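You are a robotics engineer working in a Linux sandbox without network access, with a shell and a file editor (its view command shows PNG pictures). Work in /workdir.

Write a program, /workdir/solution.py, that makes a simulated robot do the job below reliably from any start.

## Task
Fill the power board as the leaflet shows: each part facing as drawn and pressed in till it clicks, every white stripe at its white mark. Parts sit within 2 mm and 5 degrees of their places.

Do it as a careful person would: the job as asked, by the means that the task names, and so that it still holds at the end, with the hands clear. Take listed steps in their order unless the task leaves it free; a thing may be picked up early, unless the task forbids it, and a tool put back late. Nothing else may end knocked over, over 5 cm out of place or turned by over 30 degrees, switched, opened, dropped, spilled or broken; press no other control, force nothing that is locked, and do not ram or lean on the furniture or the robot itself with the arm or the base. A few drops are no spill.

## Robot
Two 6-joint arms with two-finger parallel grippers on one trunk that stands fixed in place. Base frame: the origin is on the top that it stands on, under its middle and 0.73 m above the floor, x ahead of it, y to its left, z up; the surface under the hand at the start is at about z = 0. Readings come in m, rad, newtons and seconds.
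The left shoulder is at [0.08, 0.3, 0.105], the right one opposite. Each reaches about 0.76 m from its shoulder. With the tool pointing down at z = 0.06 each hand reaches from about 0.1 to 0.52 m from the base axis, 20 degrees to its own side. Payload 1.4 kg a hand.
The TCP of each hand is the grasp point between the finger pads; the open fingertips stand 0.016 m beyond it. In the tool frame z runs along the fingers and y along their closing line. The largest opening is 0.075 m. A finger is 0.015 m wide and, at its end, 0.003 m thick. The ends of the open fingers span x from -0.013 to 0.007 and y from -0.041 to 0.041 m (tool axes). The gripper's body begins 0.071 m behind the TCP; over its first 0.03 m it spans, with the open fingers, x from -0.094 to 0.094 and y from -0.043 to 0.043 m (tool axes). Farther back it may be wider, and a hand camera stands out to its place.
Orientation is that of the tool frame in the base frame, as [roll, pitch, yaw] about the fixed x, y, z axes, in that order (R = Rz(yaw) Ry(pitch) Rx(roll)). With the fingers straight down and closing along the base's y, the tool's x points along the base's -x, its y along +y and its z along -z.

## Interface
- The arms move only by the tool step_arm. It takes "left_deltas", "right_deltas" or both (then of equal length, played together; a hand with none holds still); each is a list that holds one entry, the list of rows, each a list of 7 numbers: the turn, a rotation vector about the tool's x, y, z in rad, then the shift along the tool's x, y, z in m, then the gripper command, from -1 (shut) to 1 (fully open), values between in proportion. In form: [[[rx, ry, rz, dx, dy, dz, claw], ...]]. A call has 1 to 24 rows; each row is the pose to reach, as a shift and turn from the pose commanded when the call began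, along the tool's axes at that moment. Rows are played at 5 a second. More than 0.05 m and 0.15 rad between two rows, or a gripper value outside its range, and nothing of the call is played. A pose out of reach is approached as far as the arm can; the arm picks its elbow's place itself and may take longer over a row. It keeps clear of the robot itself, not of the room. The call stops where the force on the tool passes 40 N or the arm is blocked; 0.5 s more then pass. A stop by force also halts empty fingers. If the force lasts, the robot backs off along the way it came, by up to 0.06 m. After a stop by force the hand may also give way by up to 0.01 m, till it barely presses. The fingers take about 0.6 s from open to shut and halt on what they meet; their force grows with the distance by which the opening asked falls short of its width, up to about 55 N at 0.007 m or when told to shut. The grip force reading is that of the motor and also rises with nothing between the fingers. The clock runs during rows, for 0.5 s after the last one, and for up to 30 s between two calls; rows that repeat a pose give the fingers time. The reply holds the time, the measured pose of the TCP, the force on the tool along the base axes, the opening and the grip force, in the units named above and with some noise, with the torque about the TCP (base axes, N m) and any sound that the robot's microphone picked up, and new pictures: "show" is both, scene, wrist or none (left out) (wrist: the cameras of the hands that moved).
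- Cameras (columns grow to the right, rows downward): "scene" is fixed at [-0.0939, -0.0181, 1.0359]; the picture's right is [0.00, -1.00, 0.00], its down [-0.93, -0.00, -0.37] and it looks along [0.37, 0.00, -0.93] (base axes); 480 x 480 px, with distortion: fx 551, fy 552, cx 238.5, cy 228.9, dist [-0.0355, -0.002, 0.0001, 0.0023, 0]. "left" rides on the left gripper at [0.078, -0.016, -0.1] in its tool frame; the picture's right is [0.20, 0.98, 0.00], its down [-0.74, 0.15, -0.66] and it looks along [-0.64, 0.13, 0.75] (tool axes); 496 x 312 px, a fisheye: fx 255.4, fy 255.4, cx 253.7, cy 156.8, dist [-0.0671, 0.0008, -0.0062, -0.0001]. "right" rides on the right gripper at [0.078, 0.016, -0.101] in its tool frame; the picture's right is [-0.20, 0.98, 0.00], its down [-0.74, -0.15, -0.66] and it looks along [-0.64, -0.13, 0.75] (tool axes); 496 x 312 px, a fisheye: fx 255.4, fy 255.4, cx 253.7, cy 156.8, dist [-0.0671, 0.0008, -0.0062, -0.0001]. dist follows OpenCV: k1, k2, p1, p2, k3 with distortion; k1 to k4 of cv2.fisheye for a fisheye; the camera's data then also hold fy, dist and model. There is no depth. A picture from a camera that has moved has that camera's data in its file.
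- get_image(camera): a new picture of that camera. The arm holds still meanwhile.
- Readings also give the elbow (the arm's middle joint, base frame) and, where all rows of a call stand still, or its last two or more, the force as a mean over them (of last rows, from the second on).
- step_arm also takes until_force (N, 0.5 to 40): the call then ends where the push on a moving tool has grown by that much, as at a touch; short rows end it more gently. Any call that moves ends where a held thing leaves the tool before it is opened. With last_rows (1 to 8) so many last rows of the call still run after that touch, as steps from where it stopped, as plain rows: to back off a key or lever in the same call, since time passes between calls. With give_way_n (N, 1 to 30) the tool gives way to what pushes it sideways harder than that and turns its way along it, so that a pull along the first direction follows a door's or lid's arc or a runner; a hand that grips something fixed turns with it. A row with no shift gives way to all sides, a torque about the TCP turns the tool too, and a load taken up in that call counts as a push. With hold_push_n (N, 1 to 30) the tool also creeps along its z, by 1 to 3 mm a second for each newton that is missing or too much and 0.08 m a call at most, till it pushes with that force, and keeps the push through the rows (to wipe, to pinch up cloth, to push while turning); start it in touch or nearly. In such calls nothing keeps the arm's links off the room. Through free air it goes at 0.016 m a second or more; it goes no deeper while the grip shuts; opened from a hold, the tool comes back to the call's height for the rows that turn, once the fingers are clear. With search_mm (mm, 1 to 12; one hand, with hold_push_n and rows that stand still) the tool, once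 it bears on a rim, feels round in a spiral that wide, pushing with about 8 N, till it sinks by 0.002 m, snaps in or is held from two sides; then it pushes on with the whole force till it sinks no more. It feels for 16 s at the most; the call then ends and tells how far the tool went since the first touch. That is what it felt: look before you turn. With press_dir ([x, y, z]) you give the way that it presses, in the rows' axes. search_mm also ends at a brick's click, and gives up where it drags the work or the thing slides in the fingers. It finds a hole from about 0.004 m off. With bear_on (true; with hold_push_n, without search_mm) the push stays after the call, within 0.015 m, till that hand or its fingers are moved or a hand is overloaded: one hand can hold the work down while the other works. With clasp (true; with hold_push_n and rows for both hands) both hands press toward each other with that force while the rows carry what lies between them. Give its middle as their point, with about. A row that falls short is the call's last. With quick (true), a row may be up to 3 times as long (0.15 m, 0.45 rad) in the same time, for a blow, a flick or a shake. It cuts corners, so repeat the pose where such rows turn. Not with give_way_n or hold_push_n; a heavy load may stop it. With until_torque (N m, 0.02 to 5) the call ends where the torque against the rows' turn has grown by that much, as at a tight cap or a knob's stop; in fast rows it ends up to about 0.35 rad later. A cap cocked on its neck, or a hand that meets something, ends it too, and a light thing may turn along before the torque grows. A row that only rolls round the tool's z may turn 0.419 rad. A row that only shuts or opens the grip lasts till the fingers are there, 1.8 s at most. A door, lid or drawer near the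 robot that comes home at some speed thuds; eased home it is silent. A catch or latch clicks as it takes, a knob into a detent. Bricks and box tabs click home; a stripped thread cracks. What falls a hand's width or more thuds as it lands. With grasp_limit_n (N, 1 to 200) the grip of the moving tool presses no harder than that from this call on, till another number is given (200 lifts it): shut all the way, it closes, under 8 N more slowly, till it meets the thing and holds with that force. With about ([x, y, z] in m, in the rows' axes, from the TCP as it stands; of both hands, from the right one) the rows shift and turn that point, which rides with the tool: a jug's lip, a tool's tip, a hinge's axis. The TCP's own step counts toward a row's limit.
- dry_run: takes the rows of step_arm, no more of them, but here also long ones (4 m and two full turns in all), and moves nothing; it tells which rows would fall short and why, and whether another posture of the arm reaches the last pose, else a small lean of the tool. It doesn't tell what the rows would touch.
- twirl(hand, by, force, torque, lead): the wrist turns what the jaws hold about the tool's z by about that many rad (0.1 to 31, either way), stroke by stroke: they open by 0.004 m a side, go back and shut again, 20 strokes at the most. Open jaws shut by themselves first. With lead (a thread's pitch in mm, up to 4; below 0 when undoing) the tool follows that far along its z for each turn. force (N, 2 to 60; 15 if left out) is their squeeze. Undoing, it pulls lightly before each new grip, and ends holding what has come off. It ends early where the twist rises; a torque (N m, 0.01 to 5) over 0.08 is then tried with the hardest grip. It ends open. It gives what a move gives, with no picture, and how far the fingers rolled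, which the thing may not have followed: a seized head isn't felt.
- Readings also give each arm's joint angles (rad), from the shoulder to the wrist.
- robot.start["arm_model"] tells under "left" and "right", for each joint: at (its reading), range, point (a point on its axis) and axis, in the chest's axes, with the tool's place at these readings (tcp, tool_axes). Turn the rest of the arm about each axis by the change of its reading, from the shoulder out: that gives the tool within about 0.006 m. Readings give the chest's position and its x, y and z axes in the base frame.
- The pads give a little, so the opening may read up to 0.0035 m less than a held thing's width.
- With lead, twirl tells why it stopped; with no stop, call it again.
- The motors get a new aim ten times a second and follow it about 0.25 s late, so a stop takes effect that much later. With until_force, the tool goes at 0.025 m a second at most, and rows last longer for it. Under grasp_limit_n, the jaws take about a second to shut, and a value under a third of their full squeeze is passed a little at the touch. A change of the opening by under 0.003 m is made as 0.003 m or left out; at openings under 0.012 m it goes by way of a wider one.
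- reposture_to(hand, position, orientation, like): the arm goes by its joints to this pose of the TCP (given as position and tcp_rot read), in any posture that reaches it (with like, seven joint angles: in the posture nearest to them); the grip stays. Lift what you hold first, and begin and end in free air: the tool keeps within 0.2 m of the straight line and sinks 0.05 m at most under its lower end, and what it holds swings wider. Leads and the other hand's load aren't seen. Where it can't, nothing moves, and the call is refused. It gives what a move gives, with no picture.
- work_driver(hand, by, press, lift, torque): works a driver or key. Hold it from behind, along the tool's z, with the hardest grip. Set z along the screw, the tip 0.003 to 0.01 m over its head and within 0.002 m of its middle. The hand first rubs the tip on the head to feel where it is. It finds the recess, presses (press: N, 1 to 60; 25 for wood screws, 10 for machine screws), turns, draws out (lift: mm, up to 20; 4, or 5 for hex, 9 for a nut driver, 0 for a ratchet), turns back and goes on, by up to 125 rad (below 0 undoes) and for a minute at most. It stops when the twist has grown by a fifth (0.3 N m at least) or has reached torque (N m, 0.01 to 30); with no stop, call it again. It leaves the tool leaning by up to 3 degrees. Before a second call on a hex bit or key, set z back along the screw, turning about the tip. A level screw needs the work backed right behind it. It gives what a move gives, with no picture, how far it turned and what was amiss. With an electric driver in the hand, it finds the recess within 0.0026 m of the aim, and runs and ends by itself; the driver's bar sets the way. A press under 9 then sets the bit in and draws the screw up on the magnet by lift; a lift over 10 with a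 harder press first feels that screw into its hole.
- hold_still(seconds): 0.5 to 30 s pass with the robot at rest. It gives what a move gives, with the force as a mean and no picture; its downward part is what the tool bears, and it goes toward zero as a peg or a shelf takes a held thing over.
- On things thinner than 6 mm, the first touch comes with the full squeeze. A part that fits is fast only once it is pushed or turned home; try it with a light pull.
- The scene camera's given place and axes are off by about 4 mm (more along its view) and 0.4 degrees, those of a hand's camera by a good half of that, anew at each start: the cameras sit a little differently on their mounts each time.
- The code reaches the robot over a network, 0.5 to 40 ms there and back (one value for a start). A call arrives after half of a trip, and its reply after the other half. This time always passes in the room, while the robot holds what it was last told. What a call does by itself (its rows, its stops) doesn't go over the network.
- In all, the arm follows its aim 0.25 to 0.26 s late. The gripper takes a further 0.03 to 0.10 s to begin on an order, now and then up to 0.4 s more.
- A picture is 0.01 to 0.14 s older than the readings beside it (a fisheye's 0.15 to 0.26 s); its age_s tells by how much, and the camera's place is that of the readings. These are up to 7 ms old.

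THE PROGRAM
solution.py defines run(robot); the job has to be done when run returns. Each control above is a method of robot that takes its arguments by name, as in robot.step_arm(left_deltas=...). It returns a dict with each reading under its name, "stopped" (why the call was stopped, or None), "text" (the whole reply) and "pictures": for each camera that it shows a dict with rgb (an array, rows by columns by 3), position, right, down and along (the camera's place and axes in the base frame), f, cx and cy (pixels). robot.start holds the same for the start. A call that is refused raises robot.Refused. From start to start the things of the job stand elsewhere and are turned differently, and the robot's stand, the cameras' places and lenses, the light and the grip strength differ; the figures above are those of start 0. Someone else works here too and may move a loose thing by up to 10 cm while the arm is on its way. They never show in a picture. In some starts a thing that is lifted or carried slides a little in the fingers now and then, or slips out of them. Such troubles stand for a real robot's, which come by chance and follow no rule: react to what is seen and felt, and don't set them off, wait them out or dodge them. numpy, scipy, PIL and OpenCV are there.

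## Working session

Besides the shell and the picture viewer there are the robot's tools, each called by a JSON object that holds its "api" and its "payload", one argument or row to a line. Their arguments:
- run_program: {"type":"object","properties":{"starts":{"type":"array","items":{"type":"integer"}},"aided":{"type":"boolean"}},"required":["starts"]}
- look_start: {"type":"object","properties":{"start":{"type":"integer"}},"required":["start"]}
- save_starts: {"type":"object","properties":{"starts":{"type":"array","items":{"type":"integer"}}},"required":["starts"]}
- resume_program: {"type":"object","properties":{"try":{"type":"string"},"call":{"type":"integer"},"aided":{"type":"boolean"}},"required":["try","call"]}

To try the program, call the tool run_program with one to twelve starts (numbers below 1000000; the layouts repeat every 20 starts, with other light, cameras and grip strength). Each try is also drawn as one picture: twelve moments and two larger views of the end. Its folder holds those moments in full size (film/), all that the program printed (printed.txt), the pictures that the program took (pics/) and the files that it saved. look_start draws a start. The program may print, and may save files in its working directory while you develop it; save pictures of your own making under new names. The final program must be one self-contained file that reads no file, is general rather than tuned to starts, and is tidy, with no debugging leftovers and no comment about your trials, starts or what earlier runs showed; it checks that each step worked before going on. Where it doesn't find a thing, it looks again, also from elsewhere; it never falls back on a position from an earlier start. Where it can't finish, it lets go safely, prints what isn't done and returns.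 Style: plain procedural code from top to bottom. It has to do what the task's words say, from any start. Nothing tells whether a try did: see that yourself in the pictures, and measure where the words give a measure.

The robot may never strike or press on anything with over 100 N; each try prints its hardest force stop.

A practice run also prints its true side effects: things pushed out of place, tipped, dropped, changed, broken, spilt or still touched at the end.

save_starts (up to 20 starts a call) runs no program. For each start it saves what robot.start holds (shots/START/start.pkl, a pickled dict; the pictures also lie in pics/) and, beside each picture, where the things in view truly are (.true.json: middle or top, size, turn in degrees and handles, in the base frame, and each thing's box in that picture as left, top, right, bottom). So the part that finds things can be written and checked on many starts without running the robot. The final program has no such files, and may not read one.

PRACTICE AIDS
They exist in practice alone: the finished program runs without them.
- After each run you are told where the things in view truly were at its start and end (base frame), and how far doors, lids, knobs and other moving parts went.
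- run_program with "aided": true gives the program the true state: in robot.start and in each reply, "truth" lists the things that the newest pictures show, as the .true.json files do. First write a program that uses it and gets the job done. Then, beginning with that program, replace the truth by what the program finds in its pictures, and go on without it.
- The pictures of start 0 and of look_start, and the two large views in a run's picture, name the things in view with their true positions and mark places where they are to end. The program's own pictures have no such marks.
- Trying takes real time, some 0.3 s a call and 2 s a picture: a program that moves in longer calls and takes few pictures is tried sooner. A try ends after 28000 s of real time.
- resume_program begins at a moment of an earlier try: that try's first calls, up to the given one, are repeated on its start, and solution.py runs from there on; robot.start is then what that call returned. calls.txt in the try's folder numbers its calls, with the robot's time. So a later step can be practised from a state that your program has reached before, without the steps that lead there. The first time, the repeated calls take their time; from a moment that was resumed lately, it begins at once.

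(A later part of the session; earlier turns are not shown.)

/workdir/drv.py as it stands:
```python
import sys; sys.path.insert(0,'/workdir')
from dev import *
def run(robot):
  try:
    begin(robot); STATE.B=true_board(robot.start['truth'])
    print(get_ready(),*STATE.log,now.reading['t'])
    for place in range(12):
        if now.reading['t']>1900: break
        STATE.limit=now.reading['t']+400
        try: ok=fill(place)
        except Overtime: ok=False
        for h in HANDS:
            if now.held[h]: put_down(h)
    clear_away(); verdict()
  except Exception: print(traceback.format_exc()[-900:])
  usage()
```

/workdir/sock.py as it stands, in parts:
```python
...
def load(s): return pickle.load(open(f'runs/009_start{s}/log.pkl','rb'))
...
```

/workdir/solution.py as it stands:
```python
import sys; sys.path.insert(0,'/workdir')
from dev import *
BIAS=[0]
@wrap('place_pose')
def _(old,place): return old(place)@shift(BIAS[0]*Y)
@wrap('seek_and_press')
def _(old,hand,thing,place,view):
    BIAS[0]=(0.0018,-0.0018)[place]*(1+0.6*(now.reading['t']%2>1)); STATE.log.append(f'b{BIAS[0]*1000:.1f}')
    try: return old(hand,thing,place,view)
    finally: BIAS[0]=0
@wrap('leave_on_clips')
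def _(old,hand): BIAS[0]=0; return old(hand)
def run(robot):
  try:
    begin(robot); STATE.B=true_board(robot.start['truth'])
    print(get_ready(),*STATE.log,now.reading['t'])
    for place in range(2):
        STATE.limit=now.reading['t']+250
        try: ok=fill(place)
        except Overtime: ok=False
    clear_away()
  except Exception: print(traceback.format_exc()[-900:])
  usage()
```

```bash
cd /workdir; grep -h -e landed -e '=> I' -e EASE -e TOP runs/034_start129/trace.txt | tr '\n' ';' | sed 's/ landed//g; s/ tilt \[[^]]*\]//g' | fold -w 200; echo; grep -h -e landed -e '=> I' -e EASE -e TOP runs/034_start120/trace.txt | tr '\n' ';' | sed 's/ landed//g; s/ tilt \[[^]]*\]//g' | fold -w 200; echo; awk '/ TOP/{f=1} /^=> I/{f=0} f' runs/034_start124/trace.txt | cut -c1-140 | head -60
```

```text
 [1.3,0.1,8.7,-4.5]; [-0.1,0.4,8.8,2.8]; [0.0,-0.3,8.2,7.8]; [-0.7,0.0,8.5,2.2]; [-0.3,0.7,8.8,2.5]; [-0.9,-1.7,6.8,-8.2]; [0.2,-0.7,8.5,1.6]; [0.7,0.6,8.4,-6.7];=> Ir!8; [0.9,-0.8,8.7,-6.0]; [0.5,1.4
,8.6,-0.6]; [-1.1,-0.9,8.5,12.5]; [0.6,0.4,8.7,-2.4]; [0.1,-0.6,8.3,7.1]; [-1.1,0.4,8.4,-3.7]; [0.2,-0.2,8.2,2.2]; [0.6,0.8,8.4,-4.7];=> Ir!8; [-0.1,-1.5,6.1,-1.9]; [1.1,1.5,8.3,0.4]; [0.1,1.1,8.2,0.8
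]; [-0.5,0.0,8.3,0.2]; [0.7,0.2,8.7,-4.2]; [-0.3,-0.8,8.4,14.1]; [-0.0,0.0,8.5,3.7]; [-0.3,0.4,8.4,-11.0];=> Ir!8; [0.3,0.9,7.0,-3.6]; [-0.4,-1.0,8.3,1.3]; [0.5,-0.8,8.5,3.8]; [0.0,-0.5,8.5,-5.0]; [-1
.0,1.1,6.7,9.9]; [-1.0,1.0,6.8,7.6]; [1.0,-0.7,9.0,-7.0]; [0.9,-1.1,8.9,-1.4];=> Il!8; [1.1,-0.0,7.7,6.6]; TOP; EASE [289.6,-30.1,33.2] [-0.  1.  0.];=> Il1;
 [0.0,-0.4,6.1,3.7]; TOP;=> Il1; [-0.1,1.5,6.2,1.4]; [-0.3,-2.2,9.4,-2.9]; [-0.1,-2.0,9.5,-2.4]; [0.2,-0.1,9.1,0.0]; [-0.2,0.3,9.3,-2.7]; [-0.1,0.9,8.8,1.2]; [-1.0,-1.3,8.8,6.0]; [1.4,0.3,8.6,-6.1];=>
 Il!8; [0.1,-0.3,9.3,-2.7]; [0.5,0.3,8.8,-0.1]; [0.3,-0.5,8.6,2.9]; [0.8,0.0,8.6,3.2]; [-0.6,-0.2,8.6,0.7]; [-1.5,1.0,8.4,-5.1]; [-0.4,0.6,8.6,1.5]; [-1.0,0.5,8.6,-0.2];=> Il!8; [-0.6,-0.4,8.7,-1.4]; 
[0.1,-0.1,8.7,0.8]; [-0.0,1.2,9.0,3.0]; [0.8,-0.4,8.7,2.4]; [-1.1,1.0,8.5,-0.5]; [-0.5,0.2,8.9,0.4]; [1.6,0.4,8.9,7.6]; [-0.1,-1.1,8.5,3.7];=> Il!8; [0.4,-0.1,7.7,-2.6]; TOP; EASE [288.4,-32.8,33.2] [
-0.  1.  0.];=> Il1;
 TOP
  view#36 left m50 press_on_top/seek_and_press
  fit#8 fuse s1.20 t[1.3,-0.1,-2.3] d[-0.5,0.2,-0.9]  true[0,0,-1]y88t21
 EASE [266.3,160.2,32.5] [ 0. -1. -0.]
    196.8 follow/glide   l p[262.8,166.8,62.8] e[-6,-13,9,-10,10,-12] f[2.5,-3.0,0.9] w0.0
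  settle [-0.0,0.2,-0.0][-0.6,0.4,0.2] -> [-0.0,0.2,-0.0][-0.6,0.4,0.2]
    199.0 follow/glide   l p[264.4,166.6,48.3] e[-4,13,12,-8,-10,-11] f[0.1,-1.0,2.8] w0.0
    200.3 push/ease_off_stop   l p[266.6,163.4,48.1] e[3,-1,-7,-13,-19,8] f[-3.0,1.8,-1.0] w0.0
    201.7 push/ease_off_stop   l p[267.5,159.1,48.2] e[8,1,-13,-26,-33,10] f[-0.4,3.6,0.3] w0.0
    203.0 push/ease_off_stop   l p[267.4,158.8,48.5] e[15,1,-16,-52,-61,18] f[-1.8,5.9,-0.1] w0.0
    204.4 push/ease_off_stop   l p[267.3,157.9,49.1] e[19,0,-21,-79,-91,27] f[-1.3,8.4,0.2] w0.0
    205.7 push/ease_off_stop   l p[267.0,157.2,49.5] e[28,3,-30,-115,-137,41] f[-0.5,11.0,-1.2] w0.0
    207.1 push/ease_off_stop   l p[267.1,156.4,49.4] e[36,2,-34,-153,-185,54] f[-3.2,14.9,-1.4] w0.0
    208.8 push/ease_off_stop   l p[266.8,159.5,48.9] e[4,-1,-5,-6,-10,5] f[-0.9,1.4,0.2] w0.0
    210.2 follow/glide   l p[264.1,169.1,63.5] e[2,-14,-24,17,17,-2] f[0.0,-1.0,-3.0] w0.0
    211.5 follow/glide   l p[264.3,168.7,73.6] e[1,-18,-18,11,17,-2] f[-0.6,-0.6,-2.4] w0.0
    213.7 follow/glide   l p[266.1,139.9,70.1] e[3,15,-20,10,10,9] f[-3.2,2.4,-1.6] w0.0
  view#37 left m52 press_on_top/seek_and_press
  fit#9 fuse s1.18 t[-1.4,-0.1,2.0] d[-0.2,-3.7,-1.1]  true[-1,0,0]y90t23
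    215.9 follow/glide   l p[264.5,137.7,59.2] e[4,16,11,-10,-13,5] f[0.8,0.1,2.2] w0.0
  settle [0.0,0.2,0.4][0.4,0.2,-0.1] -> [0.0,0.2,0.4][0.4,0.2,-0.1]
    217.8 follow/glide   l p[264.0,137.8,55.4] e[4,19,15,-17,-10,-8] f[-1.1,0.5,3.0] w0.0
    219.2 push/press   l p[263.6,137.5,54.0] e[0,32,29,-23,12,-1] f[-0.1,1.6,7.6] w0.0
    220.5 push/press   l p[263.9,139.0,51.6] e[1,47,37,-39,22,0] f[0.6,0.4,12.1] w0.0
    221.9 push/press   l p[264.2,139.3,51.1] e[2,66,54,-61,40,1] f[1.5,-1.1,19.3] w0.0
    223.2 push/press   l p[263.4,139.1,50.2] e[0,81,66,-81,52,2] f[0.1,1.1,24.0] w0.0
    224.4 push/press stopped in row 3 (left hand): the force on the tool passed its limit at 40 N (the readings are from after the stop); th
    225.7 push/press  ['stops so far: 1,the hardest at 40 N'] l p[263.2,138.7,49.8] e[0,-1,-3,-2,3,0] f[0.1,-0.9,-0.2] w0.0
    227.3 follow/glide  ['stops so far: 1,the hardest at 40 N'] l p[263.0,138.9,63.2] e[1,-25,-19,12,2,2] f[-0.2,0.0,-2.5] w0.0
    228.8 follow/glide  ['stops so far: 1,the hardest at 40 N'] l p[263.3,139.8,97.0] e[3,-23,-26,17,2,2] f[-0.3,0.7,-3.0] w0.0
 TOP
  view#52 right m46 press_on_top/seek_and_press
  fit#19 fuse s0.98 t[-0.7,-0.0,-1.5] d[1.4,-0.2,-1.4]  true[0,0,-1]y89t20
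 EASE [239.5,116.9,33.0] [-0.  1.  0.]
    288.2 follow/glide  ['stops so far: 1,the hardest at 40 N'] r p[239.0,111.2,64.4] e[-4,-31,17,-14,-7,-6] f[1.2,5.9,0.6] w0.0
    289.3 follow/settle  ['stops so far: 1,the hardest at 40 N'] r p[240.1,110.6,65.2] e[-3,-26,11,-9,15,-6] f[0.7,5.4,2.1] w0.0
    290.5 follow/settle  ['stops so far: 1,the hardest at 40 N'] r p[238.4,109.1,62.3] e[-3,-23,4,-4,-10,-8] f[0.9,5.7,1.1] w0.0
    291.6 follow/settle  ['stops so far: 1,the hardest at 40 N'] r p[239.6,110.4,62.5] e[-3,-22,2,-6,16,-5] f[0.8,4.1,-0.8] w0.0
  settle [0.0,-0.0,0.2][0.0,1.3,1.2] -> [-0.3,0.0,0.4][-0.1,0.5,-0.7]
    293.8 follow/glide  ['stops so far: 1,the hardest at 40 N'] r p[239.0,108.6,46.9] e[3,23,6,-9,13,13] f[-1.3,-0.7,2.5] w0.0
    295.1 push/ease_off_stop  ['stops so far: 1,the hardest at 40 N'] r p[240.9,115.2,47.8] e[4,-1,-14,-17,-11,-7] f[-0.2,-3.6,-1.7] w0.0
    296.5 push/ease_off_stop  ['stops so far: 1,the hardest at 40 N'] r p[240.4,116.1,47.9] e[7,-1,-23,-67,-17,-14] f[0.5,-6.1,-1.5] w0.0
    297.8 push/ease_off_stop  ['stops so far: 1,the hardest at 40 N'] r p[240.2,116.5,47.9] e[11,0,-30,-91,-23,-14] f[0.1,-8.9,-2.7] w0.0
    299.4 push/ease_off_stop  ['stops so far: 1,the hardest at 40 N'] r p[239.9,117.1,48.1] e[16,0,-33,-138,-35,-24] f[-0.5,-11.4,-2.2] w0.0
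    300.7 push/ease_off_stop  ['stops so far: 1,the hardest at 40 N'] r p[239.3,117.8,48.4] e[22,3,-43,-205,-54,-38] f[-0.6,-12.3,-1.2] w0.0
    302.1 push/ease_off_stop  ['stops so far: 1,the hardest at 40 N'] r p[239.2,118.5,48.7] e[29,5,-51,-275,-75,-49] f[-0.5,-15.3,-0.3] w0.0
    303.8 push/ease_off_stop  ['stops so far: 1,the hardest at 40 N'] r p[240.2,115.7,47.9] e[2,-2,-4,-8,-8,1] f[0.6,-0.3,-0.6] w0.0
    305.1 follow/glide  ['stops so far: 1,the hardest at 40 N'] r p[239.5,111.0,68.8] e[-3,-22,-16,12,-8,10] f[0.3,-0.3,-2.2] w0.0
    306.5 follow/glide  ['stops so far: 1,the hardest at 40 N'] r p[239.8,111.2,79.1] e[-2,-25,-19,15,-8,11] f[-0.2,1.3,-2.0] w0.0
    308.6 follow/glide  ['stops so far: 1,the hardest at 40 N'] r p[240.3,136.0,73.3] e[5,24,-21,13,12,9] f[-0.8,-6.8,-1.8] w0.0
  view#53 right m47 press_on_top/seek_and_press
  fit#20 fuse s1.05 t[0.4,0.0,1.4] d[0.5,1.4,-0.2]  true[0,1,0]y90t20
    310.6 follow/glide  ['stops so far: 1,the hardest at 40 N'] r p[238.4,135.5,56.8] e[5,25,-5,-3,-8,7] f[0.1,1.0,1.5] w0.0
    311.7 follow/settle  ['stops so far: 1,the hardest at 40 N'] r p[238.5,136.7,60.1] e[5,23,-18,8,-7,8] f[-1.5,-6.6,-2.0] w0.0
  settle [0.4,0.4,-0.1][1.4,-2.0,-3.9] -> [0.2,0.4,-0.1][0.6,-0.9,-0.6]
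    313.7 follow/glide  ['stops so far: 1,the hardest at 40 N'] r p[238.2,137.8,55.9] e[1,23,5,-9,3,-7] f[-1.0,0.3,3.8] w0.0
    315.0 push/press  ['stops so far: 1,the hardest at 40 N'] r p[236.7,138.1,52.8] e[-2,61,20,25,-54,0] f[-0.5,-0.1,9.2] w0.0
    316.4 push/press  ['heard: snap','stops so far: 1,the hardest at 40 N'] r p[235.3,138.2,47.7] e[-1,81,45,29,-93,0] f[0.3,2.3,15.3] w0.0
    317.7 push/press  ['stops so far: 1,the hardest at 40 N'] r p[237.9,138.4,50.4] e[1,3,-5,5,-9,0] f[-0.5,-1.4,1.3] w0.0
    319.3 follow/glide  ['stops so far: 1,the hardest at 40 N'] r p[237.9,138.1,64.8] e[1,-31,-16,8,-9,1] f[0.2,0.3,-3.1] w0.0
```

```bash
cd /workdir; cp drv.py solution.py
```

```text
(no output)
```

{"api": "run_program", "payload": {
  "starts": [144,149,146,147,148,150,152,156],
  "aided": true
}}

```text
start 144: the program ran to its end; ended at 1155 s after 752 calls; force stops 0; side effects: none; picture: runs/035_start144/film.png
truly, at the start (base frame, m): striped capacitor middle [0.389, 0.51, 0.018], turned 89.0 degrees; striped capacitor middle [0.45, 0.336, 0.017], turned -37.0 degrees; striped capacitor middle [0.166, 0.146, 0.018], turned -113.0 degrees; board relay middle [0.349, 0.288, 0.017], turned 81.0 degrees; board relay middle [0.227, 0.506, 0.008], turned -9.0 degrees; ring choke middle [0.182, 0.295, 0.014], turned 29.0 degrees; finned rectifier middle [0.249, -0.142, 0.016], turned -126.0 degrees; board transformer middle [0.071, -0.124, 0.022], turned 62.0 degrees; terminal block middle [0.151, -0.039, 0.008], turned 176.0 degrees; cartridge fuse middle [0.156, 0.056, 0.005], turned 13.0 degrees; cartridge fuse middle [0.409, -0.176, 0.005], turned -22.0 degrees; control card middle [0.432, 0.058, 0.006], turned 121.0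 degrees; fan housing middle [0.31, -0.255, 0.021], turned -90.0 degrees; pink parts pad middle [0.298, 0.361, 0.006], turned -88.0 degrees; fan rotor middle [0.345, -0.415, 0.012], turned -90.0 degrees; cooling fan leaflet middle [0.574, -0.42, 0.133], turned -90.0 degrees
truly, at the end (base frame, m): striped capacitor middle [0.349, 0.143, 0.043], turned -90.0 degrees; striped capacitor middle [0.349, 0.188, 0.043], turned -90.0 degrees; striped capacitor middle [0.349, 0.233, 0.043], turned -90.0 degrees; board relay middle [0.247, 0.238, 0.029], turned -90.0 degrees; board relay middle [0.247, 0.194, 0.029], turned -90.0 degrees; ring choke middle [0.298, 0.158, 0.034], turned 90.0 degrees; finned rectifier middle [0.35, 0.078, 0.038], turned -90.0 degrees; board transformer middle [0.296, 0.225, 0.037], turned -90.0 degrees; terminal block middle [0.245, 0.072, 0.028], turned -90.0 degrees; cartridge fuse middle [0.266, 0.138, 0.029], turned 90.0 degrees; cartridge fuse middle [0.239, 0.137, 0.029], turned 90.0 degrees; control card middle [0.287, 0.084, 0.044], turned -90.0 degrees; fan rotor middle [0.345, -0.415, 0.012], turned -90.0 degrees; pink parts pad middle [0.299, 0.361, 0.006], turned -88.0 degrees; shaft cap middle [0.22, -0.44, 0.006], turned -90.0 degrees; gas nozzle middle [0.31, 0.55, 0.039], turned -90.0 degrees
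True S12+14 115.6
0 fus E0.9 E1.1 Pl top 12N Il1 81s 
1 fus Pr top 12N Ir1 54s 
2 rel E1.2(3/178) E1.5(1/17) Pl 22N Il1 68s 
3 rel Pl? Pl Hl 12N Ir1 77s 
4 ter E1.0 Pl Hl 12N Ir1 80s 
5 cho E1.0(1/29) Gl? E1.0 Pl Hl 12N Ir2 123s 
6 tra E1.1 Pr Hr 17N Il1 81s 
7 con E1.3 Pl Hl 7N Ir1 84s 
8 rec E1.0(1/9) Pr Hr 17N Il1 81s 
9 cap E1.5 E1.4 E1.2 Pr Hr 17N Il1 120s 
10 cap Pl Hl 12N Ir2 92s 
11 cap Pl Hl 17N Ir1 93s 
VERDICT 2rel:d1z0a0t3
t1155 cpu135 mem567

start 149: the program ran to its end; ended at 1202 s after 792 calls; force stops 0; side effects: none; picture: runs/035_start149/film.png
truly, at the start (base frame, m): striped capacitor middle [0.532, 0.284, 0.018], turned 168.0 degrees; striped capacitor middle [0.247, 0.049, 0.018], turned -72.0 degrees; striped capacitor middle [0.504, 0.003, 0.018], turned 141.0 degrees; board relay middle [0.337, 0.322, 0.008], turned -23.0 degrees; board relay middle [0.209, 0.289, 0.008], turned -97.0 degrees; ring choke middle [0.253, -0.053, 0.008], turned -4.0 degrees; finned rectifier middle [0.468, -0.099, 0.013], turned -36.0 degrees; board transformer middle [0.486, -0.174, 0.016], turned -99.0 degrees; terminal block middle [0.093, -0.095, 0.008], turned 96.0 degrees; cartridge fuse middle [0.49, -0.252, 0.005], turned -106.0 degrees; cartridge fuse middle [0.167, 0.166, 0.005], turned 77.0 degrees; control card middle [0.175, -0.171, 0.006], turned -140.0 degrees; gas nozzle middle [0.36, 0.4, 0.039], turned -90.0 degrees; pink parts pad middle [0.35, 0.205, 0.006], turned -90.0 degrees; grey parts pad middle [0.35, -0.205, 0.011], turned -90.0 degrees; fan housing middle [0.36, -0.405, 0.021], turned -90.0 degrees
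truly, at the end (base frame, m): striped capacitor middle [0.399, 0.083, 0.043], turned -90.0 degrees; striped capacitor middle [0.399, -0.007, 0.043], turned -90.0 degrees; striped capacitor middle [0.399, 0.038, 0.043], turned -90.0 degrees; board relay middle [0.297, 0.044, 0.029], turned -90.0 degrees; board relay middle [0.297, 0.087, 0.029], turned -90.0 degrees; ring choke middle [0.348, 0.008, 0.034], turned -91.0 degrees; finned rectifier middle [0.4, -0.072, 0.038], turned -89.0 degrees; board transformer middle [0.346, 0.075, 0.037], turned -90.0 degrees; terminal block middle [0.295, -0.078, 0.028], turned -90.0 degrees; cartridge fuse middle [0.316, -0.012, 0.029], turned -90.0 degrees; cartridge fuse middle [0.289, -0.012, 0.029], turned 90.0 degrees; control card middle [0.337, -0.066, 0.044], turned -90.0 degrees; gas nozzle middle [0.36, 0.4, 0.039], turned -90.0 degrees; copper contact tip middle [0.26, 0.455, 0.021], turned -90.0 degrees; push rivet middle [0.24, -0.417, 0.014], turned -90.0 degrees; fan housing middle [0.36, -0.405, 0.021], turned -90.0 degrees
True S12+14(gre19/0) 124.3
0 fus E0.9 E1.0 Pr top 12N Ir1 86s 
1 fus Pl top 34N Il2 58s 
2 rel E0.8 E0.9 Pl Hl 17N Ir1 83s 
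3 rel Pl Hl 17N Ir1 69s 
4 ter E1.2 Pr Hr 12N Il1 76s 
5 cho E1.0 Gr? E1.1(1/8) Pl Hl blk 17N Ir2 135s 
6 tra E1.2 Pr Hr 17N Il1 84s 
7 con E1.2 Pl Hl 7N Ir1 76s 
8 rec E1.1 Pr Hr 17N Il2 90s 
9 cap E1.4 E1.2 E1.3 Pl? Pl Hl? Hl 17N Ir1 134s 
10 cap Pr Hr blk 17N Il2 105s 
11 cap Pl? Pr Hr 17N Il1 76s 
VERDICT ALL OK
t1202 cpu149 mem570

start 146: the program ran to its end; ended at 1588 s after 1067 calls; force stops 0; side effects: none; picture: runs/035_start146/film.png
truly, at the start (base frame, m): striped capacitor middle [0.452, 0.396, 0.018], turned 0.0 degrees; striped capacitor middle [0.504, 0.302, 0.017], turned -33.0 degrees; striped capacitor middle [0.165, 0.146, 0.018], turned -11.0 degrees; board relay middle [0.186, 0.098, 0.008], turned -143.0 degrees; board relay middle [0.165, 0.349, 0.008], turned 100.0 degrees; ring choke middle [0.326, 0.384, 0.013], turned -28.0 degrees; finned rectifier middle [0.107, -0.111, 0.013], turned 18.0 degrees; board transformer middle [0.46, 0.041, 0.022], turned -88.0 degrees; terminal block middle [0.529, -0.162, 0.008], turned 23.0 degrees; cartridge fuse middle [0.242, 0.0, 0.005], turned 8.0 degrees; cartridge fuse middle [0.466, -0.222, 0.005], turned 109.0 degrees; control card middle [0.159, -0.187, 0.006], turned 2.0 degrees; fan housing middle [0.36, -0.305, 0.021], turned -90.0 degrees; pink parts pad middle [0.35, 0.305, 0.006], turned -90.0 degrees; push rivet middle [0.24, -0.272, 0.014], turned -90.0 degrees; push rivet middle [0.24, -0.317, 0.014], turned -90.0 degrees
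truly, at the end (base frame, m): striped capacitor middle [0.399, 0.138, 0.043], turned -90.0 degrees; striped capacitor middle [0.399, 0.093, 0.043], turned -90.0 degrees; striped capacitor middle [0.399, 0.183, 0.043], turned -90.0 degrees; board relay middle [0.297, 0.187, 0.029], turned -90.0 degrees; board relay middle [0.297, 0.144, 0.029], turned -90.0 degrees; ring choke middle [0.348, 0.108, 0.034], turned -90.0 degrees; finned rectifier middle [0.4, 0.028, 0.038], turned -90.0 degrees; board transformer middle [0.346, 0.175, 0.037], turned -91.0 degrees; terminal block middle [0.295, 0.022, 0.028], turned -90.0 degrees; cartridge fuse middle [0.289, 0.088, 0.029], turned -90.0 degrees; cartridge fuse middle [0.316, 0.087, 0.029], turned 90.0 degrees; control card middle [0.337, 0.034, 0.044], turned -90.0 degrees; push rivet middle [0.24, -0.407, 0.014], turned -90.0 degrees; gas nozzle middle [0.36, 0.5, 0.039], turned -90.0 degrees; push rivet middle [0.24, -0.362, 0.014], turned -90.0 degrees; shaft cap middle [0.27, -0.49, 0.006], turned -90.0 degrees
True S12+14 107.7
0 fus E1.0 E0.9 Pr top 12N Ir1 97s 
1 fus Pl Dl? E0.8 Pl top 12N Il5 114s 
2 rel E1.1 E1.1 Pr Hr 17N Il1 91s 
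3 rel Pl Hl Hr 17N Il1 93s 
4 ter E1.2 Pr Hr? Hr 17N Il1 98s 
5 cho E1.1(2/7) Pl Hl 17N Ir2 101s 
6 tra E1.3 Pr Hr 17N Il1 95s 
7 con E1.4 Pr Hr 12N Il2 99s 
8 rec E1.0(1/9) Pr Hr 17N Il1 85s 
9 cap E1.4 E1.2 E1.3 Pr Hr 17N Il1 122s 
10 cap Pl Hl! Hl blk blk 17N Ir5 148s 
11 cap Pl? Pl Hl blk blk blk blk blk blk blk blk Ir!8 blk blk 22N Ir5 333s 
VERDICT ALL OK
t1588 cpu156 mem579

start 147: the program ran to its end; ended at 1301 s after 876 calls; force stops 0; side effects: none; picture: runs/035_start147/film.png
truly, at the start (base frame, m): striped capacitor middle [0.429, 0.21, 0.018], turned -15.0 degrees; striped capacitor middle [0.253, 0.058, 0.018], turned -98.0 degrees; striped capacitor middle [0.201, 0.033, 0.018], turned -114.0 degrees; board relay middle [0.471, -0.011, 0.008], turned 9.0 degrees; ring choke middle [0.349, 0.208, 0.008], turned -89.0 degrees; finned rectifier middle [0.478, -0.091, 0.013], turned 121.0 degrees; board transformer middle [0.242, -0.07, 0.022], turned 28.0 degrees; terminal block middle [0.461, -0.396, 0.008], turned -51.0 degrees; cartridge fuse middle [0.473, -0.16, 0.005], turned -133.0 degrees; cartridge fuse middle [0.154, -0.228, 0.005], turned 118.0 degrees; control card middle [0.438, -0.283, 0.018], turned 21.0 degrees; gas nozzle middle [0.36, 0.3, 0.039], turned -90.0 degrees; grey parts pad middle [0.337, -0.297, 0.011], turned -90.0 degrees; copper contact tip middle [0.26, 0.355, 0.021], turned -90.0 degrees; contact tip rack middle [0.26, 0.355, 0.006], turned -90.0 degrees; pink parts pad middle [0.398, 0.092, 0.006], turned -85.0 degrees
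truly, at the end (base frame, m): striped capacitor middle [0.399, -0.017, 0.043], turned -90.0 degrees; striped capacitor middle [0.399, -0.107, 0.043], turned -90.0 degrees; striped capacitor middle [0.399, -0.062, 0.043], turned -90.0 degrees; board relay middle [0.297, -0.056, 0.029], turned -90.0 degrees; board relay middle [0.297, -0.013, 0.029], turned -90.0 degrees; ring choke middle [0.348, -0.092, 0.034], turned -89.0 degrees; finned rectifier middle [0.4, -0.172, 0.038], turned -90.0 degrees; board transformer middle [0.346, -0.025, 0.037], turned -89.0 degrees; terminal block middle [0.295, -0.178, 0.028], turned -91.0 degrees; cartridge fuse middle [0.316, -0.112, 0.029], turned -90.0 degrees; cartridge fuse middle [0.289, -0.112, 0.029], turned 90.0 degrees; control card middle [0.337, -0.166, 0.044], turned -90.0 degrees; copper contact tip middle [0.26, 0.355, 0.021], turned -90.0 degrees; push rivet middle [0.24, -0.472, 0.014], turned -90.0 degrees; contact tip rack middle [0.26, 0.355, 0.006], turned -90.0 degrees; fan housing middle [0.36, -0.505, 0.021], turned -90.0 degrees
True S12+14 110.0
0 fus E0.9 E1.0 Pr top 12N Ir1 94s 
1 fus Pr top 12N Ir1 45s 
2 rel E1.0 E1.1 Pl Hl 17N Ir1 88s 
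3 rel Pl Hl 17N Ir1 70s 
4 ter E1.0 Pr Hr Hl Hr 17N Il2 135s 
5 cho E1.1 Pl Hl 17N Ir1 76s 
6 tra E1.2 Pl Hl 17N Ir1 84s 
7 con E1.3 Pr Hr blk Il!8 7N Il2 170s 
8 rec E1.1 Pl! E1.2 Pr Hr Hl 17N Ir1 162s 
9 cap E1.2 E1.4(7/2) E1.3 Pl? Pl Hl 17N Ir1 114s 
10 cap Pl Hl 17N Ir1 72s 
11 cap Pl Hl 17N Ir1 74s 
VERDICT ALL OK
t1301 cpu155 mem581

start 148: the program ran to its end; ended at 1564 s after 1014 calls; force stops 0; side effects: none; picture: runs/035_start148/film.png
truly, at the start (base frame, m): striped capacitor middle [0.169, 0.128, 0.018], turned 75.0 degrees; striped capacitor middle [0.349, 0.337, 0.018], turned 96.0 degrees; striped capacitor middle [0.278, 0.324, 0.018], turned -166.0 degrees; board relay middle [0.5, 0.195, 0.008], turned 116.0 degrees; board relay middle [0.194, -0.021, 0.008], turned -109.0 degrees; ring choke middle [0.478, 0.259, 0.008], turned 47.0 degrees; finned rectifier middle [0.18, -0.12, 0.013], turned 81.0 degrees; board transformer middle [0.465, 0.018, 0.022], turned -111.0 degrees; terminal block middle [0.134, -0.23, 0.008], turned -174.0 degrees; cartridge fuse middle [0.246, -0.053, 0.005], turned 11.0 degrees; cartridge fuse middle [0.506, -0.301, 0.005], turned 178.0 degrees; control card middle [0.237, 0.1, 0.006], turned 167.0 degrees; gas nozzle middle [0.36, 0.4, 0.039], turned -90.0 degrees; pink parts pad middle [0.35, 0.205, 0.006], turned -90.0 degrees; grey parts pad middle [0.35, -0.205, 0.011], turned -90.0 degrees; fan housing middle [0.36, -0.405, 0.021], turned -90.0 degrees
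truly, at the end (base frame, m): striped capacitor middle [0.399, 0.083, 0.043], turned -90.0 degrees; striped capacitor middle [0.399, -0.007, 0.043], turned -90.0 degrees; striped capacitor middle [0.399, 0.038, 0.043], turned -90.0 degrees; board relay middle [0.297, 0.044, 0.029], turned -90.0 degrees; board relay middle [0.297, 0.087, 0.029], turned -90.0 degrees; ring choke middle [0.348, 0.008, 0.034], turned -90.0 degrees; finned rectifier middle [0.4, -0.072, 0.038], turned -90.0 degrees; board transformer middle [0.346, 0.075, 0.037], turned -89.0 degrees; terminal block middle [0.295, -0.078, 0.028], turned -91.0 degrees; cartridge fuse middle [0.289, -0.011, 0.029], turned 90.0 degrees; cartridge fuse middle [0.316, -0.012, 0.029], turned 90.0 degrees; control card middle [0.337, -0.066, 0.044], turned -89.0 degrees; gas nozzle middle [0.36, 0.4, 0.039], turned -90.0 degrees; copper contact tip middle [0.26, 0.455, 0.021], turned -90.0 degrees; fan housing middle [0.36, -0.405, 0.021], turned -90.0 degrees; push rivet middle [0.24, -0.417, 0.014], turned -90.0 degrees
True S12+14 109.0
0 fus E1.0 E0.8 Pr top 12N Ir3 101s 
1 fus Pl Dl? E0.8 Pl top 12N Il2 88s 
2 rel E1.0 E1.0 Pr Hr 17N Il1 88s 
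3 rel Pl Hl 17N Ir1 76s 
4 ter E0.7 Gr? E1.1 Pr Hr 17N Il1 105s 
5 cho E1.0 Pl Hl 17N Ir2 88s 
6 tra E1.2 Pr Hr! Hr 17N Il2 121s 
7 con E1.2 Pr Hr 7N Il1 79s 
8 rec E1.2 Pl Hl 22N Ir1 94s 
9 cap E1.5 E0.5(6/0) E1.1 Pr Hr 17N Il1 113s 
10 cap Pl? E0.6(44/55) Pl? Pl? Pl? Pl! E1.4 lose-cap E0.0 S12+1 E1.0 Pl Hl? Hl Ir? Hr? Hr blk 17N Il5 375s 
11 cap Gl? E1.2 Pl? Pl Hl 22N Ir1 120s 
VERDICT ALL OK
t1564 cpu199 mem566

start 150: the program ran to its end; ended at 1347 s after 890 calls; force stops 1, the hardest at 40 N; side effects: none; picture: runs/035_start150/film.png
truly, at the start (base frame, m): striped capacitor middle [0.477, 0.037, 0.018], turned -4.0 degrees; striped capacitor middle [0.205, 0.177, 0.018], turned 78.0 degrees; striped capacitor middle [0.477, 0.136, 0.018], turned 57.0 degrees; board relay middle [0.413, 0.332, 0.008], turned 25.0 degrees; board relay middle [0.182, 0.264, 0.008], turned 15.0 degrees; ring choke middle [0.152, 0.091, 0.008], turned 39.0 degrees; finned rectifier middle [0.338, -0.304, 0.013], turned -130.0 degrees; board transformer middle [0.469, -0.112, 0.022], turned 73.0 degrees; terminal block middle [0.226, -0.051, 0.008], turned -17.0 degrees; cartridge fuse middle [0.184, 0.003, 0.005], turned 80.0 degrees; cartridge fuse middle [0.106, -0.12, 0.005], turned 153.0 degrees; control card middle [0.475, -0.032, 0.006], turned -144.0 degrees; gas nozzle middle [0.36, 0.4, 0.039], turned -90.0 degrees; pink parts pad middle [0.35, 0.205, 0.006], turned -90.0 degrees; grey parts pad middle [0.35, -0.205, 0.011], turned -90.0 degrees; fan housing middle [0.36, -0.405, 0.021], turned -90.0 degrees
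truly, at the end (base frame, m): striped capacitor middle [0.399, -0.007, 0.043], turned -90.0 degrees; striped capacitor middle [0.399, 0.083, 0.043], turned -90.0 degrees; striped capacitor middle [0.399, 0.038, 0.043], turned -90.0 degrees; board relay middle [0.297, 0.044, 0.029], turned -90.0 degrees; board relay middle [0.297, 0.087, 0.029], turned -90.0 degrees; ring choke middle [0.348, 0.008, 0.034], turned -89.0 degrees; finned rectifier middle [0.4, -0.072, 0.038], turned -90.0 degrees; board transformer middle [0.346, 0.075, 0.037], turned -90.0 degrees; terminal block middle [0.295, -0.078, 0.028], turned -91.0 degrees; cartridge fuse middle [0.316, -0.012, 0.029], turned -90.0 degrees; cartridge fuse middle [0.289, -0.012, 0.029], turned 90.0 degrees; control card middle [0.337, -0.066, 0.044], turned -90.0 degrees; gas nozzle middle [0.36, 0.4, 0.039], turned -90.0 degrees; copper contact tip middle [0.26, 0.455, 0.021], turned -90.0 degrees; push rivet middle [0.24, -0.417, 0.014], turned -90.0 degrees; fan housing middle [0.36, -0.405, 0.021], turned -90.0 degrees
True S12+14 105.8
0 fus E1.0 E1.0 Pr top 12N Ir1 96s 
1 fus Pr top 26N blk Ir1 49s 
2 rel E1.1 E1.0 Pl? E0.9 Pl? E1.0 Pl? E0.9 Pl? E1.0 Pl? E1.1 Pl Hl! Hl 17N Ir1 222s 
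3 rel Gl? E1.1 Pl Hl 17N Ir1 102s 
4 ter E1.0 Pr Hr 17N Il1 81s 
5 cho E1.1 Pr Hr blk blk 17N Il5 142s 
6 tra E0.6 Pr? E0.7 Pr Hr 17N Il1 106s 
7 con E1.2 Pr Hr 7N Il1 84s 
8 rec E1.1(2/9) Pr Hr 22N Il1 85s 
9 cap E1.4 E1.4 E1.4 Pr Hr 17N Il1 107s 
10 cap Pl? Pl Hl 17N Ir1 81s 
11 cap Pr Hr 17N Il1 82s 
VERDICT ALL OK
t1347 cpu163 mem565

start 152: the program ran to its end; ended at 1555 s after 1053 calls; force stops 0; side effects: none; picture: runs/035_start152/film.png
truly, at the start (base frame, m): striped capacitor middle [0.543, 0.165, 0.018], turned -84.0 degrees; striped capacitor middle [0.24, -0.044, 0.018], turned 13.0 degrees; striped capacitor middle [0.231, -0.146, 0.018], turned 179.0 degrees; board relay middle [0.102, 0.059, 0.008], turned -6.0 degrees; board relay middle [0.479, -0.13, 0.008], turned -52.0 degrees; ring choke middle [0.215, -0.218, 0.008], turned 30.0 degrees; finned rectifier middle [0.474, -0.199, 0.013], turned -118.0 degrees; board transformer middle [0.188, -0.405, 0.022], turned -41.0 degrees; terminal block middle [0.15, -0.311, 0.008], turned 76.0 degrees; cartridge fuse middle [0.475, -0.028, 0.005], turned 39.0 degrees; cartridge fuse middle [0.265, 0.083, 0.005], turned -8.0 degrees; control card middle [0.576, -0.367, 0.006], turned 26.0 degrees; gas nozzle middle [0.36, 0.3, 0.039], turned -90.0 degrees; grey parts pad middle [0.35, -0.305, 0.011], turned -90.0 degrees; copper contact tip middle [0.26, 0.355, 0.021], turned -90.0 degrees; contact tip rack middle [0.26, 0.355, 0.006], turned -90.0 degrees
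truly, at the end (base frame, m): striped capacitor middle [0.398, -0.107, 0.043], turned -90.0 degrees; striped capacitor middle [0.399, -0.017, 0.043], turned -90.0 degrees; striped capacitor middle [0.399, -0.062, 0.043], turned -90.0 degrees; board relay middle [0.297, -0.055, 0.029], turned -90.0 degrees; board relay middle [0.297, -0.013, 0.029], turned -90.0 degrees; ring choke middle [0.348, -0.092, 0.034], turned -90.0 degrees; finned rectifier middle [0.4, -0.172, 0.038], turned -90.0 degrees; board transformer middle [0.346, -0.025, 0.037], turned -91.0 degrees; terminal block middle [0.295, -0.178, 0.028], turned -90.0 degrees; cartridge fuse middle [0.316, -0.112, 0.029], turned -90.0 degrees; cartridge fuse middle [0.289, -0.112, 0.029], turned -90.0 degrees; control card middle [0.337, -0.166, 0.044], turned -90.0 degrees; push rivet middle [0.24, -0.472, 0.014], turned -90.0 degrees; contact tip rack middle [0.26, 0.355, 0.006], turned -90.0 degrees; fan housing middle [0.36, -0.505, 0.021], turned -90.0 degrees; gas diffuser middle [0.26, 0.5, 0.011], turned -90.0 degrees
True S12+14(cap254/0) 107.0
0 fus E0.7 E1.0 Pr top 12N Ir1 91s 
1 fus Pr top 12N Ir1 48s 
2 rel E1.1(6/179) E1.0 Pr Hr Il!8 17N Il1 204s 
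3 rel Pr? Pr Hr 17N Il2 89s 
4 ter E1.2 Pr Hr Hl 17N Ir1 107s 
5 cho E1.0 Pr Hr Il? blk blk blk 12N Il5 132s 
6 tra E1.1 Pr Hr 17N Il1 90s 
7 con E1.3 Pr Hr! Hr! Hr! Dr? E1.3 Pl! E1.1 Pl Hl 30N Ir1 200s 
8 rec E0.9(6/1) Pr Hr Hl 22N Ir1 106s 
9 cap lose-cap E0.0(254/0) E1.2 E1.1 S12+1 E1.3 Pr Hr 17N Il1 182s 
10 cap Pl Hl 22N Ir1 68s 
11 cap Pl Hl blk blk blk blk blk 0N Ir5 124s 
VERDICT 3rel:d1z0a0t3
t1554 cpu168 mem571

start 156: the program ran to its end; ended at 1676 s after 1096 calls; force stops 0; side effects: none; picture: runs/035_start156/film.png
truly, at the start (base frame, m): striped capacitor middle [0.237, -0.12, 0.018], turned -132.0 degrees; striped capacitor middle [0.135, 0.007, 0.018], turned -21.0 degrees; striped capacitor middle [0.223, -0.258, 0.018], turned 162.0 degrees; board relay middle [0.478, -0.109, 0.008], turned 160.0 degrees; board relay middle [0.473, 0.134, 0.008], turned -17.0 degrees; ring choke middle [0.455, -0.301, 0.008], turned 108.0 degrees; finned rectifier middle [0.267, -0.493, 0.013], turned 78.0 degrees; board transformer middle [0.153, -0.273, 0.022], turned 28.0 degrees; terminal block middle [0.463, -0.196, 0.008], turned -100.0 degrees; cartridge fuse middle [0.132, -0.434, 0.005], turned 103.0 degrees; cartridge fuse middle [0.138, -0.349, 0.005], turned 144.0 degrees; control card middle [0.514, -0.438, 0.006], turned 94.0 degrees; push rivet middle [0.24, -0.617, 0.014], turned -90.0 degrees; push rivet middle [0.24, -0.662, 0.014], turned -90.0 degrees; rivet rack middle [0.24, -0.64, 0.008], turned -90.0 degrees; gas nozzle middle [0.36, 0.2, 0.039], turned -90.0 degrees
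truly, at the end (base frame, m): striped capacitor middle [0.399, -0.162, 0.043], turned -90.0 degrees; striped capacitor middle [0.399, -0.117, 0.043], turned -90.0 degrees; striped capacitor middle [0.399, -0.207, 0.043], turned -90.0 degrees; board relay middle [0.297, -0.156, 0.029], turned -90.0 degrees; board relay middle [0.297, -0.113, 0.029], turned -90.0 degrees; ring choke middle [0.348, -0.192, 0.034], turned -89.0 degrees; finned rectifier middle [0.4, -0.272, 0.038], turned -90.0 degrees; board transformer middle [0.346, -0.125, 0.037], turned -91.0 degrees; terminal block middle [0.295, -0.278, 0.028], turned -90.0 degrees; cartridge fuse middle [0.316, -0.212, 0.029], turned 90.0 degrees; cartridge fuse middle [0.289, -0.211, 0.029], turned 90.0 degrees; control card middle [0.337, -0.266, 0.044], turned -90.0 degrees; gas diffuser middle [0.26, 0.4, 0.011], turned -90.0 degrees; grey parts pad middle [0.35, -0.405, 0.011], turned -90.0 degrees; push rivet middle [0.24, -0.572, 0.014], turned -90.0 degrees; copper contact tip middle [0.26, 0.255, 0.021], turned -90.0 degrees
True S12+14(rec14/90) 97.1
0 fus E1.0 E0.7 Pr top 12N Ir3 87s 
1 fus Pr Dr? E0.9 Pr top 12N Ir1 81s 
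2 rel E1.1 E1.2(1/179) Pl Hl 17N Ir1 90s 
3 rel Pr? Pr Hr 17N Il2 79s 
A step was broken off: the terminal block has slipped out of the fingers
4 ter E1.2 Pr Hr Hl lose-ter IrSLIP S4+1 E1.3 Pr Hr Hl 17N Ir1 211s 
5 cho E1.0 Pr Hr Il! Hl Hr Il! Dl? E1.1 Pl Hl 17N Ir1 214s 
6 tra E1.0 Pr Hr 17N Il1 87s 
7 con E1.1 Pr Hr Hl! Hl! Hl Dr? lose-con E0.0(47/178) S12+1 E1.1 Pl Hl 7N Ir3 318s 
8 rec E1.0(10/179) Pr? Pr Hr Hl 17N Ir1 111s 
9 cap E1.2 E1.1 E1.3 Pl? Pl Hl 17N Ir1 121s 
10 cap Pl Hl 17N Ir1 79s 
11 cap Pr Hr Hl 17N Ir1 96s 
VERDICT ALL OK
t1676 cpu190 mem571
```

```bash
cd /workdir; cp lib.py solution.py; cat > /tmp/tl.py <<'E'
import pickle,sys,numpy as np,glob
for d in sorted(glob.glob('runs/035_start*')+glob.glob('runs/032_start*')):
    last={}
    with open(d+'/views.pkl','rb') as f:
        while f.peek(1):
            v=pickle.load(f)
            for t in v['truth']:
                if t['name'] in('board relay','terminal block','ring choke','board transformer','control card','finned rectifier','striped capacitor'):
                    z={'board relay':.029,'terminal block':.028,'ring choke':.034,'board transformer':.037,'control card':.044,'finned rectifier':.038,'striped capacitor':.043}[t['name']]
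                    if abs(t['centre'][2]-z)<.0011 and t['tilt']<8:
                        last.setdefault((t['name'].split()[-1][:5],round(t['centre'][1]/.02)),[]).append(t['tilt'])
    print(d[5:],' '.join(f"{k[0]}:{v[0]:.0f}"+(f">{v[-1]:.0f}" if v[-1]!=v[0] else '') for k,v in last.items()))
E
python /tmp/tl.py; awk '/^FILL 2 /{f=1} /^FILL 3 /{f=0} f' runs/035_start144/trace.txt | awk '/^INSERT/{f=1} f' | cut -c1-150
```

```text
032_start120 relay:1 relay:1 block:0 choke:1>0 trans:2>0 card:0 recti:1>0 capac:1 capac:0 capac:1
032_start124 relay:1 relay:2 block:1>0 choke:4>0 trans:1>0 card:0 recti:1>0 capac:0 capac:0 capac:1
032_start125 relay:0 relay:3 block:1>0 choke:0 trans:1>0 card:0 recti:1>0 capac:0 capac:0 capac:1
032_start129 relay:1 relay:1 block:1>0 choke:0 trans:2>0 card:0 recti:2>0 capac:0 capac:0 capac:0
032_start134 relay:0 relay:0 block:0 choke:6>0 trans:1>0 card:0 recti:1>0 capac:0 capac:1 capac:0
032_start135 relay:1>2 relay:0 block:1>0 choke:1>0 trans:1>0 card:0 recti:1>0 capac:0 capac:0 capac:0
032_start137 relay:2 relay:1 block:0 choke:0 trans:1>0 card:0 recti:1>0 capac:0 capac:0 capac:0
032_start138 relay:1 relay:0 block:1>0 choke:2>0 trans:3>0 card:0 recti:1>0 capac:1 capac:1 capac:1
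035_start144 relay:3 relay:1 block:2>0 choke:0 trans:2>0 card:0 recti:1>0 capac:1 capac:0 capac:0
035_start146 relay:1 relay:1 block:0 choke:4>0 trans:1>0 card:0 recti:0 capac:0 capac:0 capac:1
035_start147 relay:2 relay:1 block:1>0 choke:2>0 trans:3>0 card:0 recti:1>0 capac:0 capac:0 capac:1
035_start148 relay:1 relay:2 block:1>0 choke:0 trans:2>0 card:0 recti:1>0 capac:0 capac:1 capac:0
035_start149 relay:1 relay:1 block:2>0 choke:3>0 trans:2>0 card:0 recti:2>0 capac:0 capac:0 capac:0
035_start150 relay:0 relay:1 block:2>0 choke:2>0 trans:1>0 card:0 recti:0 capac:0 capac:0 capac:1
035_start152 relay:5>2 relay:3 block:1>0 choke:5>0 trans:1>0 card:3>0 recti:1>0 capac:0 capac:1 capac:2
035_start156 relay:1 relay:1 block:1>0 choke:1>0 trans:0 card:0 recti:1>0 capac:1 capac:1 capac:1
INSERT left relay 291.6
    296.1 follow/travel   l p[248.3,241.2,109.2] e[6,-19,18,7,-11,-8] f[2.8,-0.8,1.1] w14.8
  view#53 left m40 hold_look/insert
  fit#21 relay s1.09 t[0.8,0.1,-0.0] d[-0.3,1.1,1.2] [0.0,-12.0,-12.0,-12.0] true[0,0,0]y-90t2
    298.9 follow/glide   l p[248.0,242.9,56.8] e[2,8,12,-9,-12,14] f[0.0,0.4,2.2] w14.8
    302.9 follow/travel   r p[228.6,88.1,61.6] e[0,18,0,-20,-15,12] f[-1.4,-2.2,0.4] w0.0
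 watch True [-78,-188,132] angle 85.6 cpu0.6
  view#54 left m27 hold_look/insert
  view#55 right m54 hold_look/insert
  fit#22 relay s0.95 t[0.6,-0.4,1.6] d[-0.3,1.4,1.8] [0.0,-12.0,-12.0,-12.0] true[0,0,-1]y-89t3
 aim [-0.0,-0.0,0.0,-0.2]
    306.6 peck/seek_and_press   l p[248.6,241.0,48.9] e[0,22,4,-11,-11,-7] f[-4.0,-1.1,5.6] w14.8
  view#56 left m27 hold_look/seek_and_press
  view#57 right m43 hold_look/seek_and_press
  fit#23 relay s0.95 t[-0.3,0.1,0.4] d[0.0,-0.1,0.1]  true[0,0,-1]y-91t3
 landed [0.1,1.5,5.9,11.2] tilt [3,22]
    308.3 push/press   l p[247.9,239.9,48.4] e[-2,23,31,-20,-25,-3] f[-1.4,-0.1,9.6] w14.8
    309.6 push/press   l p[247.9,239.9,47.3] e[0,36,41,-30,-48,-1] f[0.6,-0.3,13.3] w14.8
  view#58 left m27 hold_look/press
  view#59 right m43 hold_look/press
  fit#24 relay s1.08 t[1.0,-0.0,0.5] d[0.1,0.4,-0.0]  true[0,-1,-1]y-91t3
 pressed [0.1,2.0,4.5,20.7] tilt [21,21]
    311.3 push/press   l p[247.8,239.6,45.1] e[0,37,56,-45,-68,-10] f[0.3,-0.2,17.5] w14.8
    312.6 push/press  ['heard: snap'] l p[247.4,239.3,42.6] e[-1,53,64,-60,-89,-6] f[0.7,-0.5,22.9] w14.8
    313.9 push/press   l p[248.1,240.3,43.8] e[1,2,1,-1,-5,-4] f[-0.5,-1.1,1.9] w14.8
    315.2 grip/let_go   l p[248.1,240.7,44.0] e[2,2,1,-2,-6,-5] f[-0.5,0.9,-0.7] w24.2
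    316.8 follow/glide   l p[247.5,241.5,58.7] e[3,-12,-19,11,-5,-3] f[-0.7,-0.9,-1.5] w24.2
    318.3 follow/glide   l p[248.3,240.5,92.9] e[4,-13,-22,17,-6,-3] f[1.3,0.7,-2.2] w24.2
=> Il1
```

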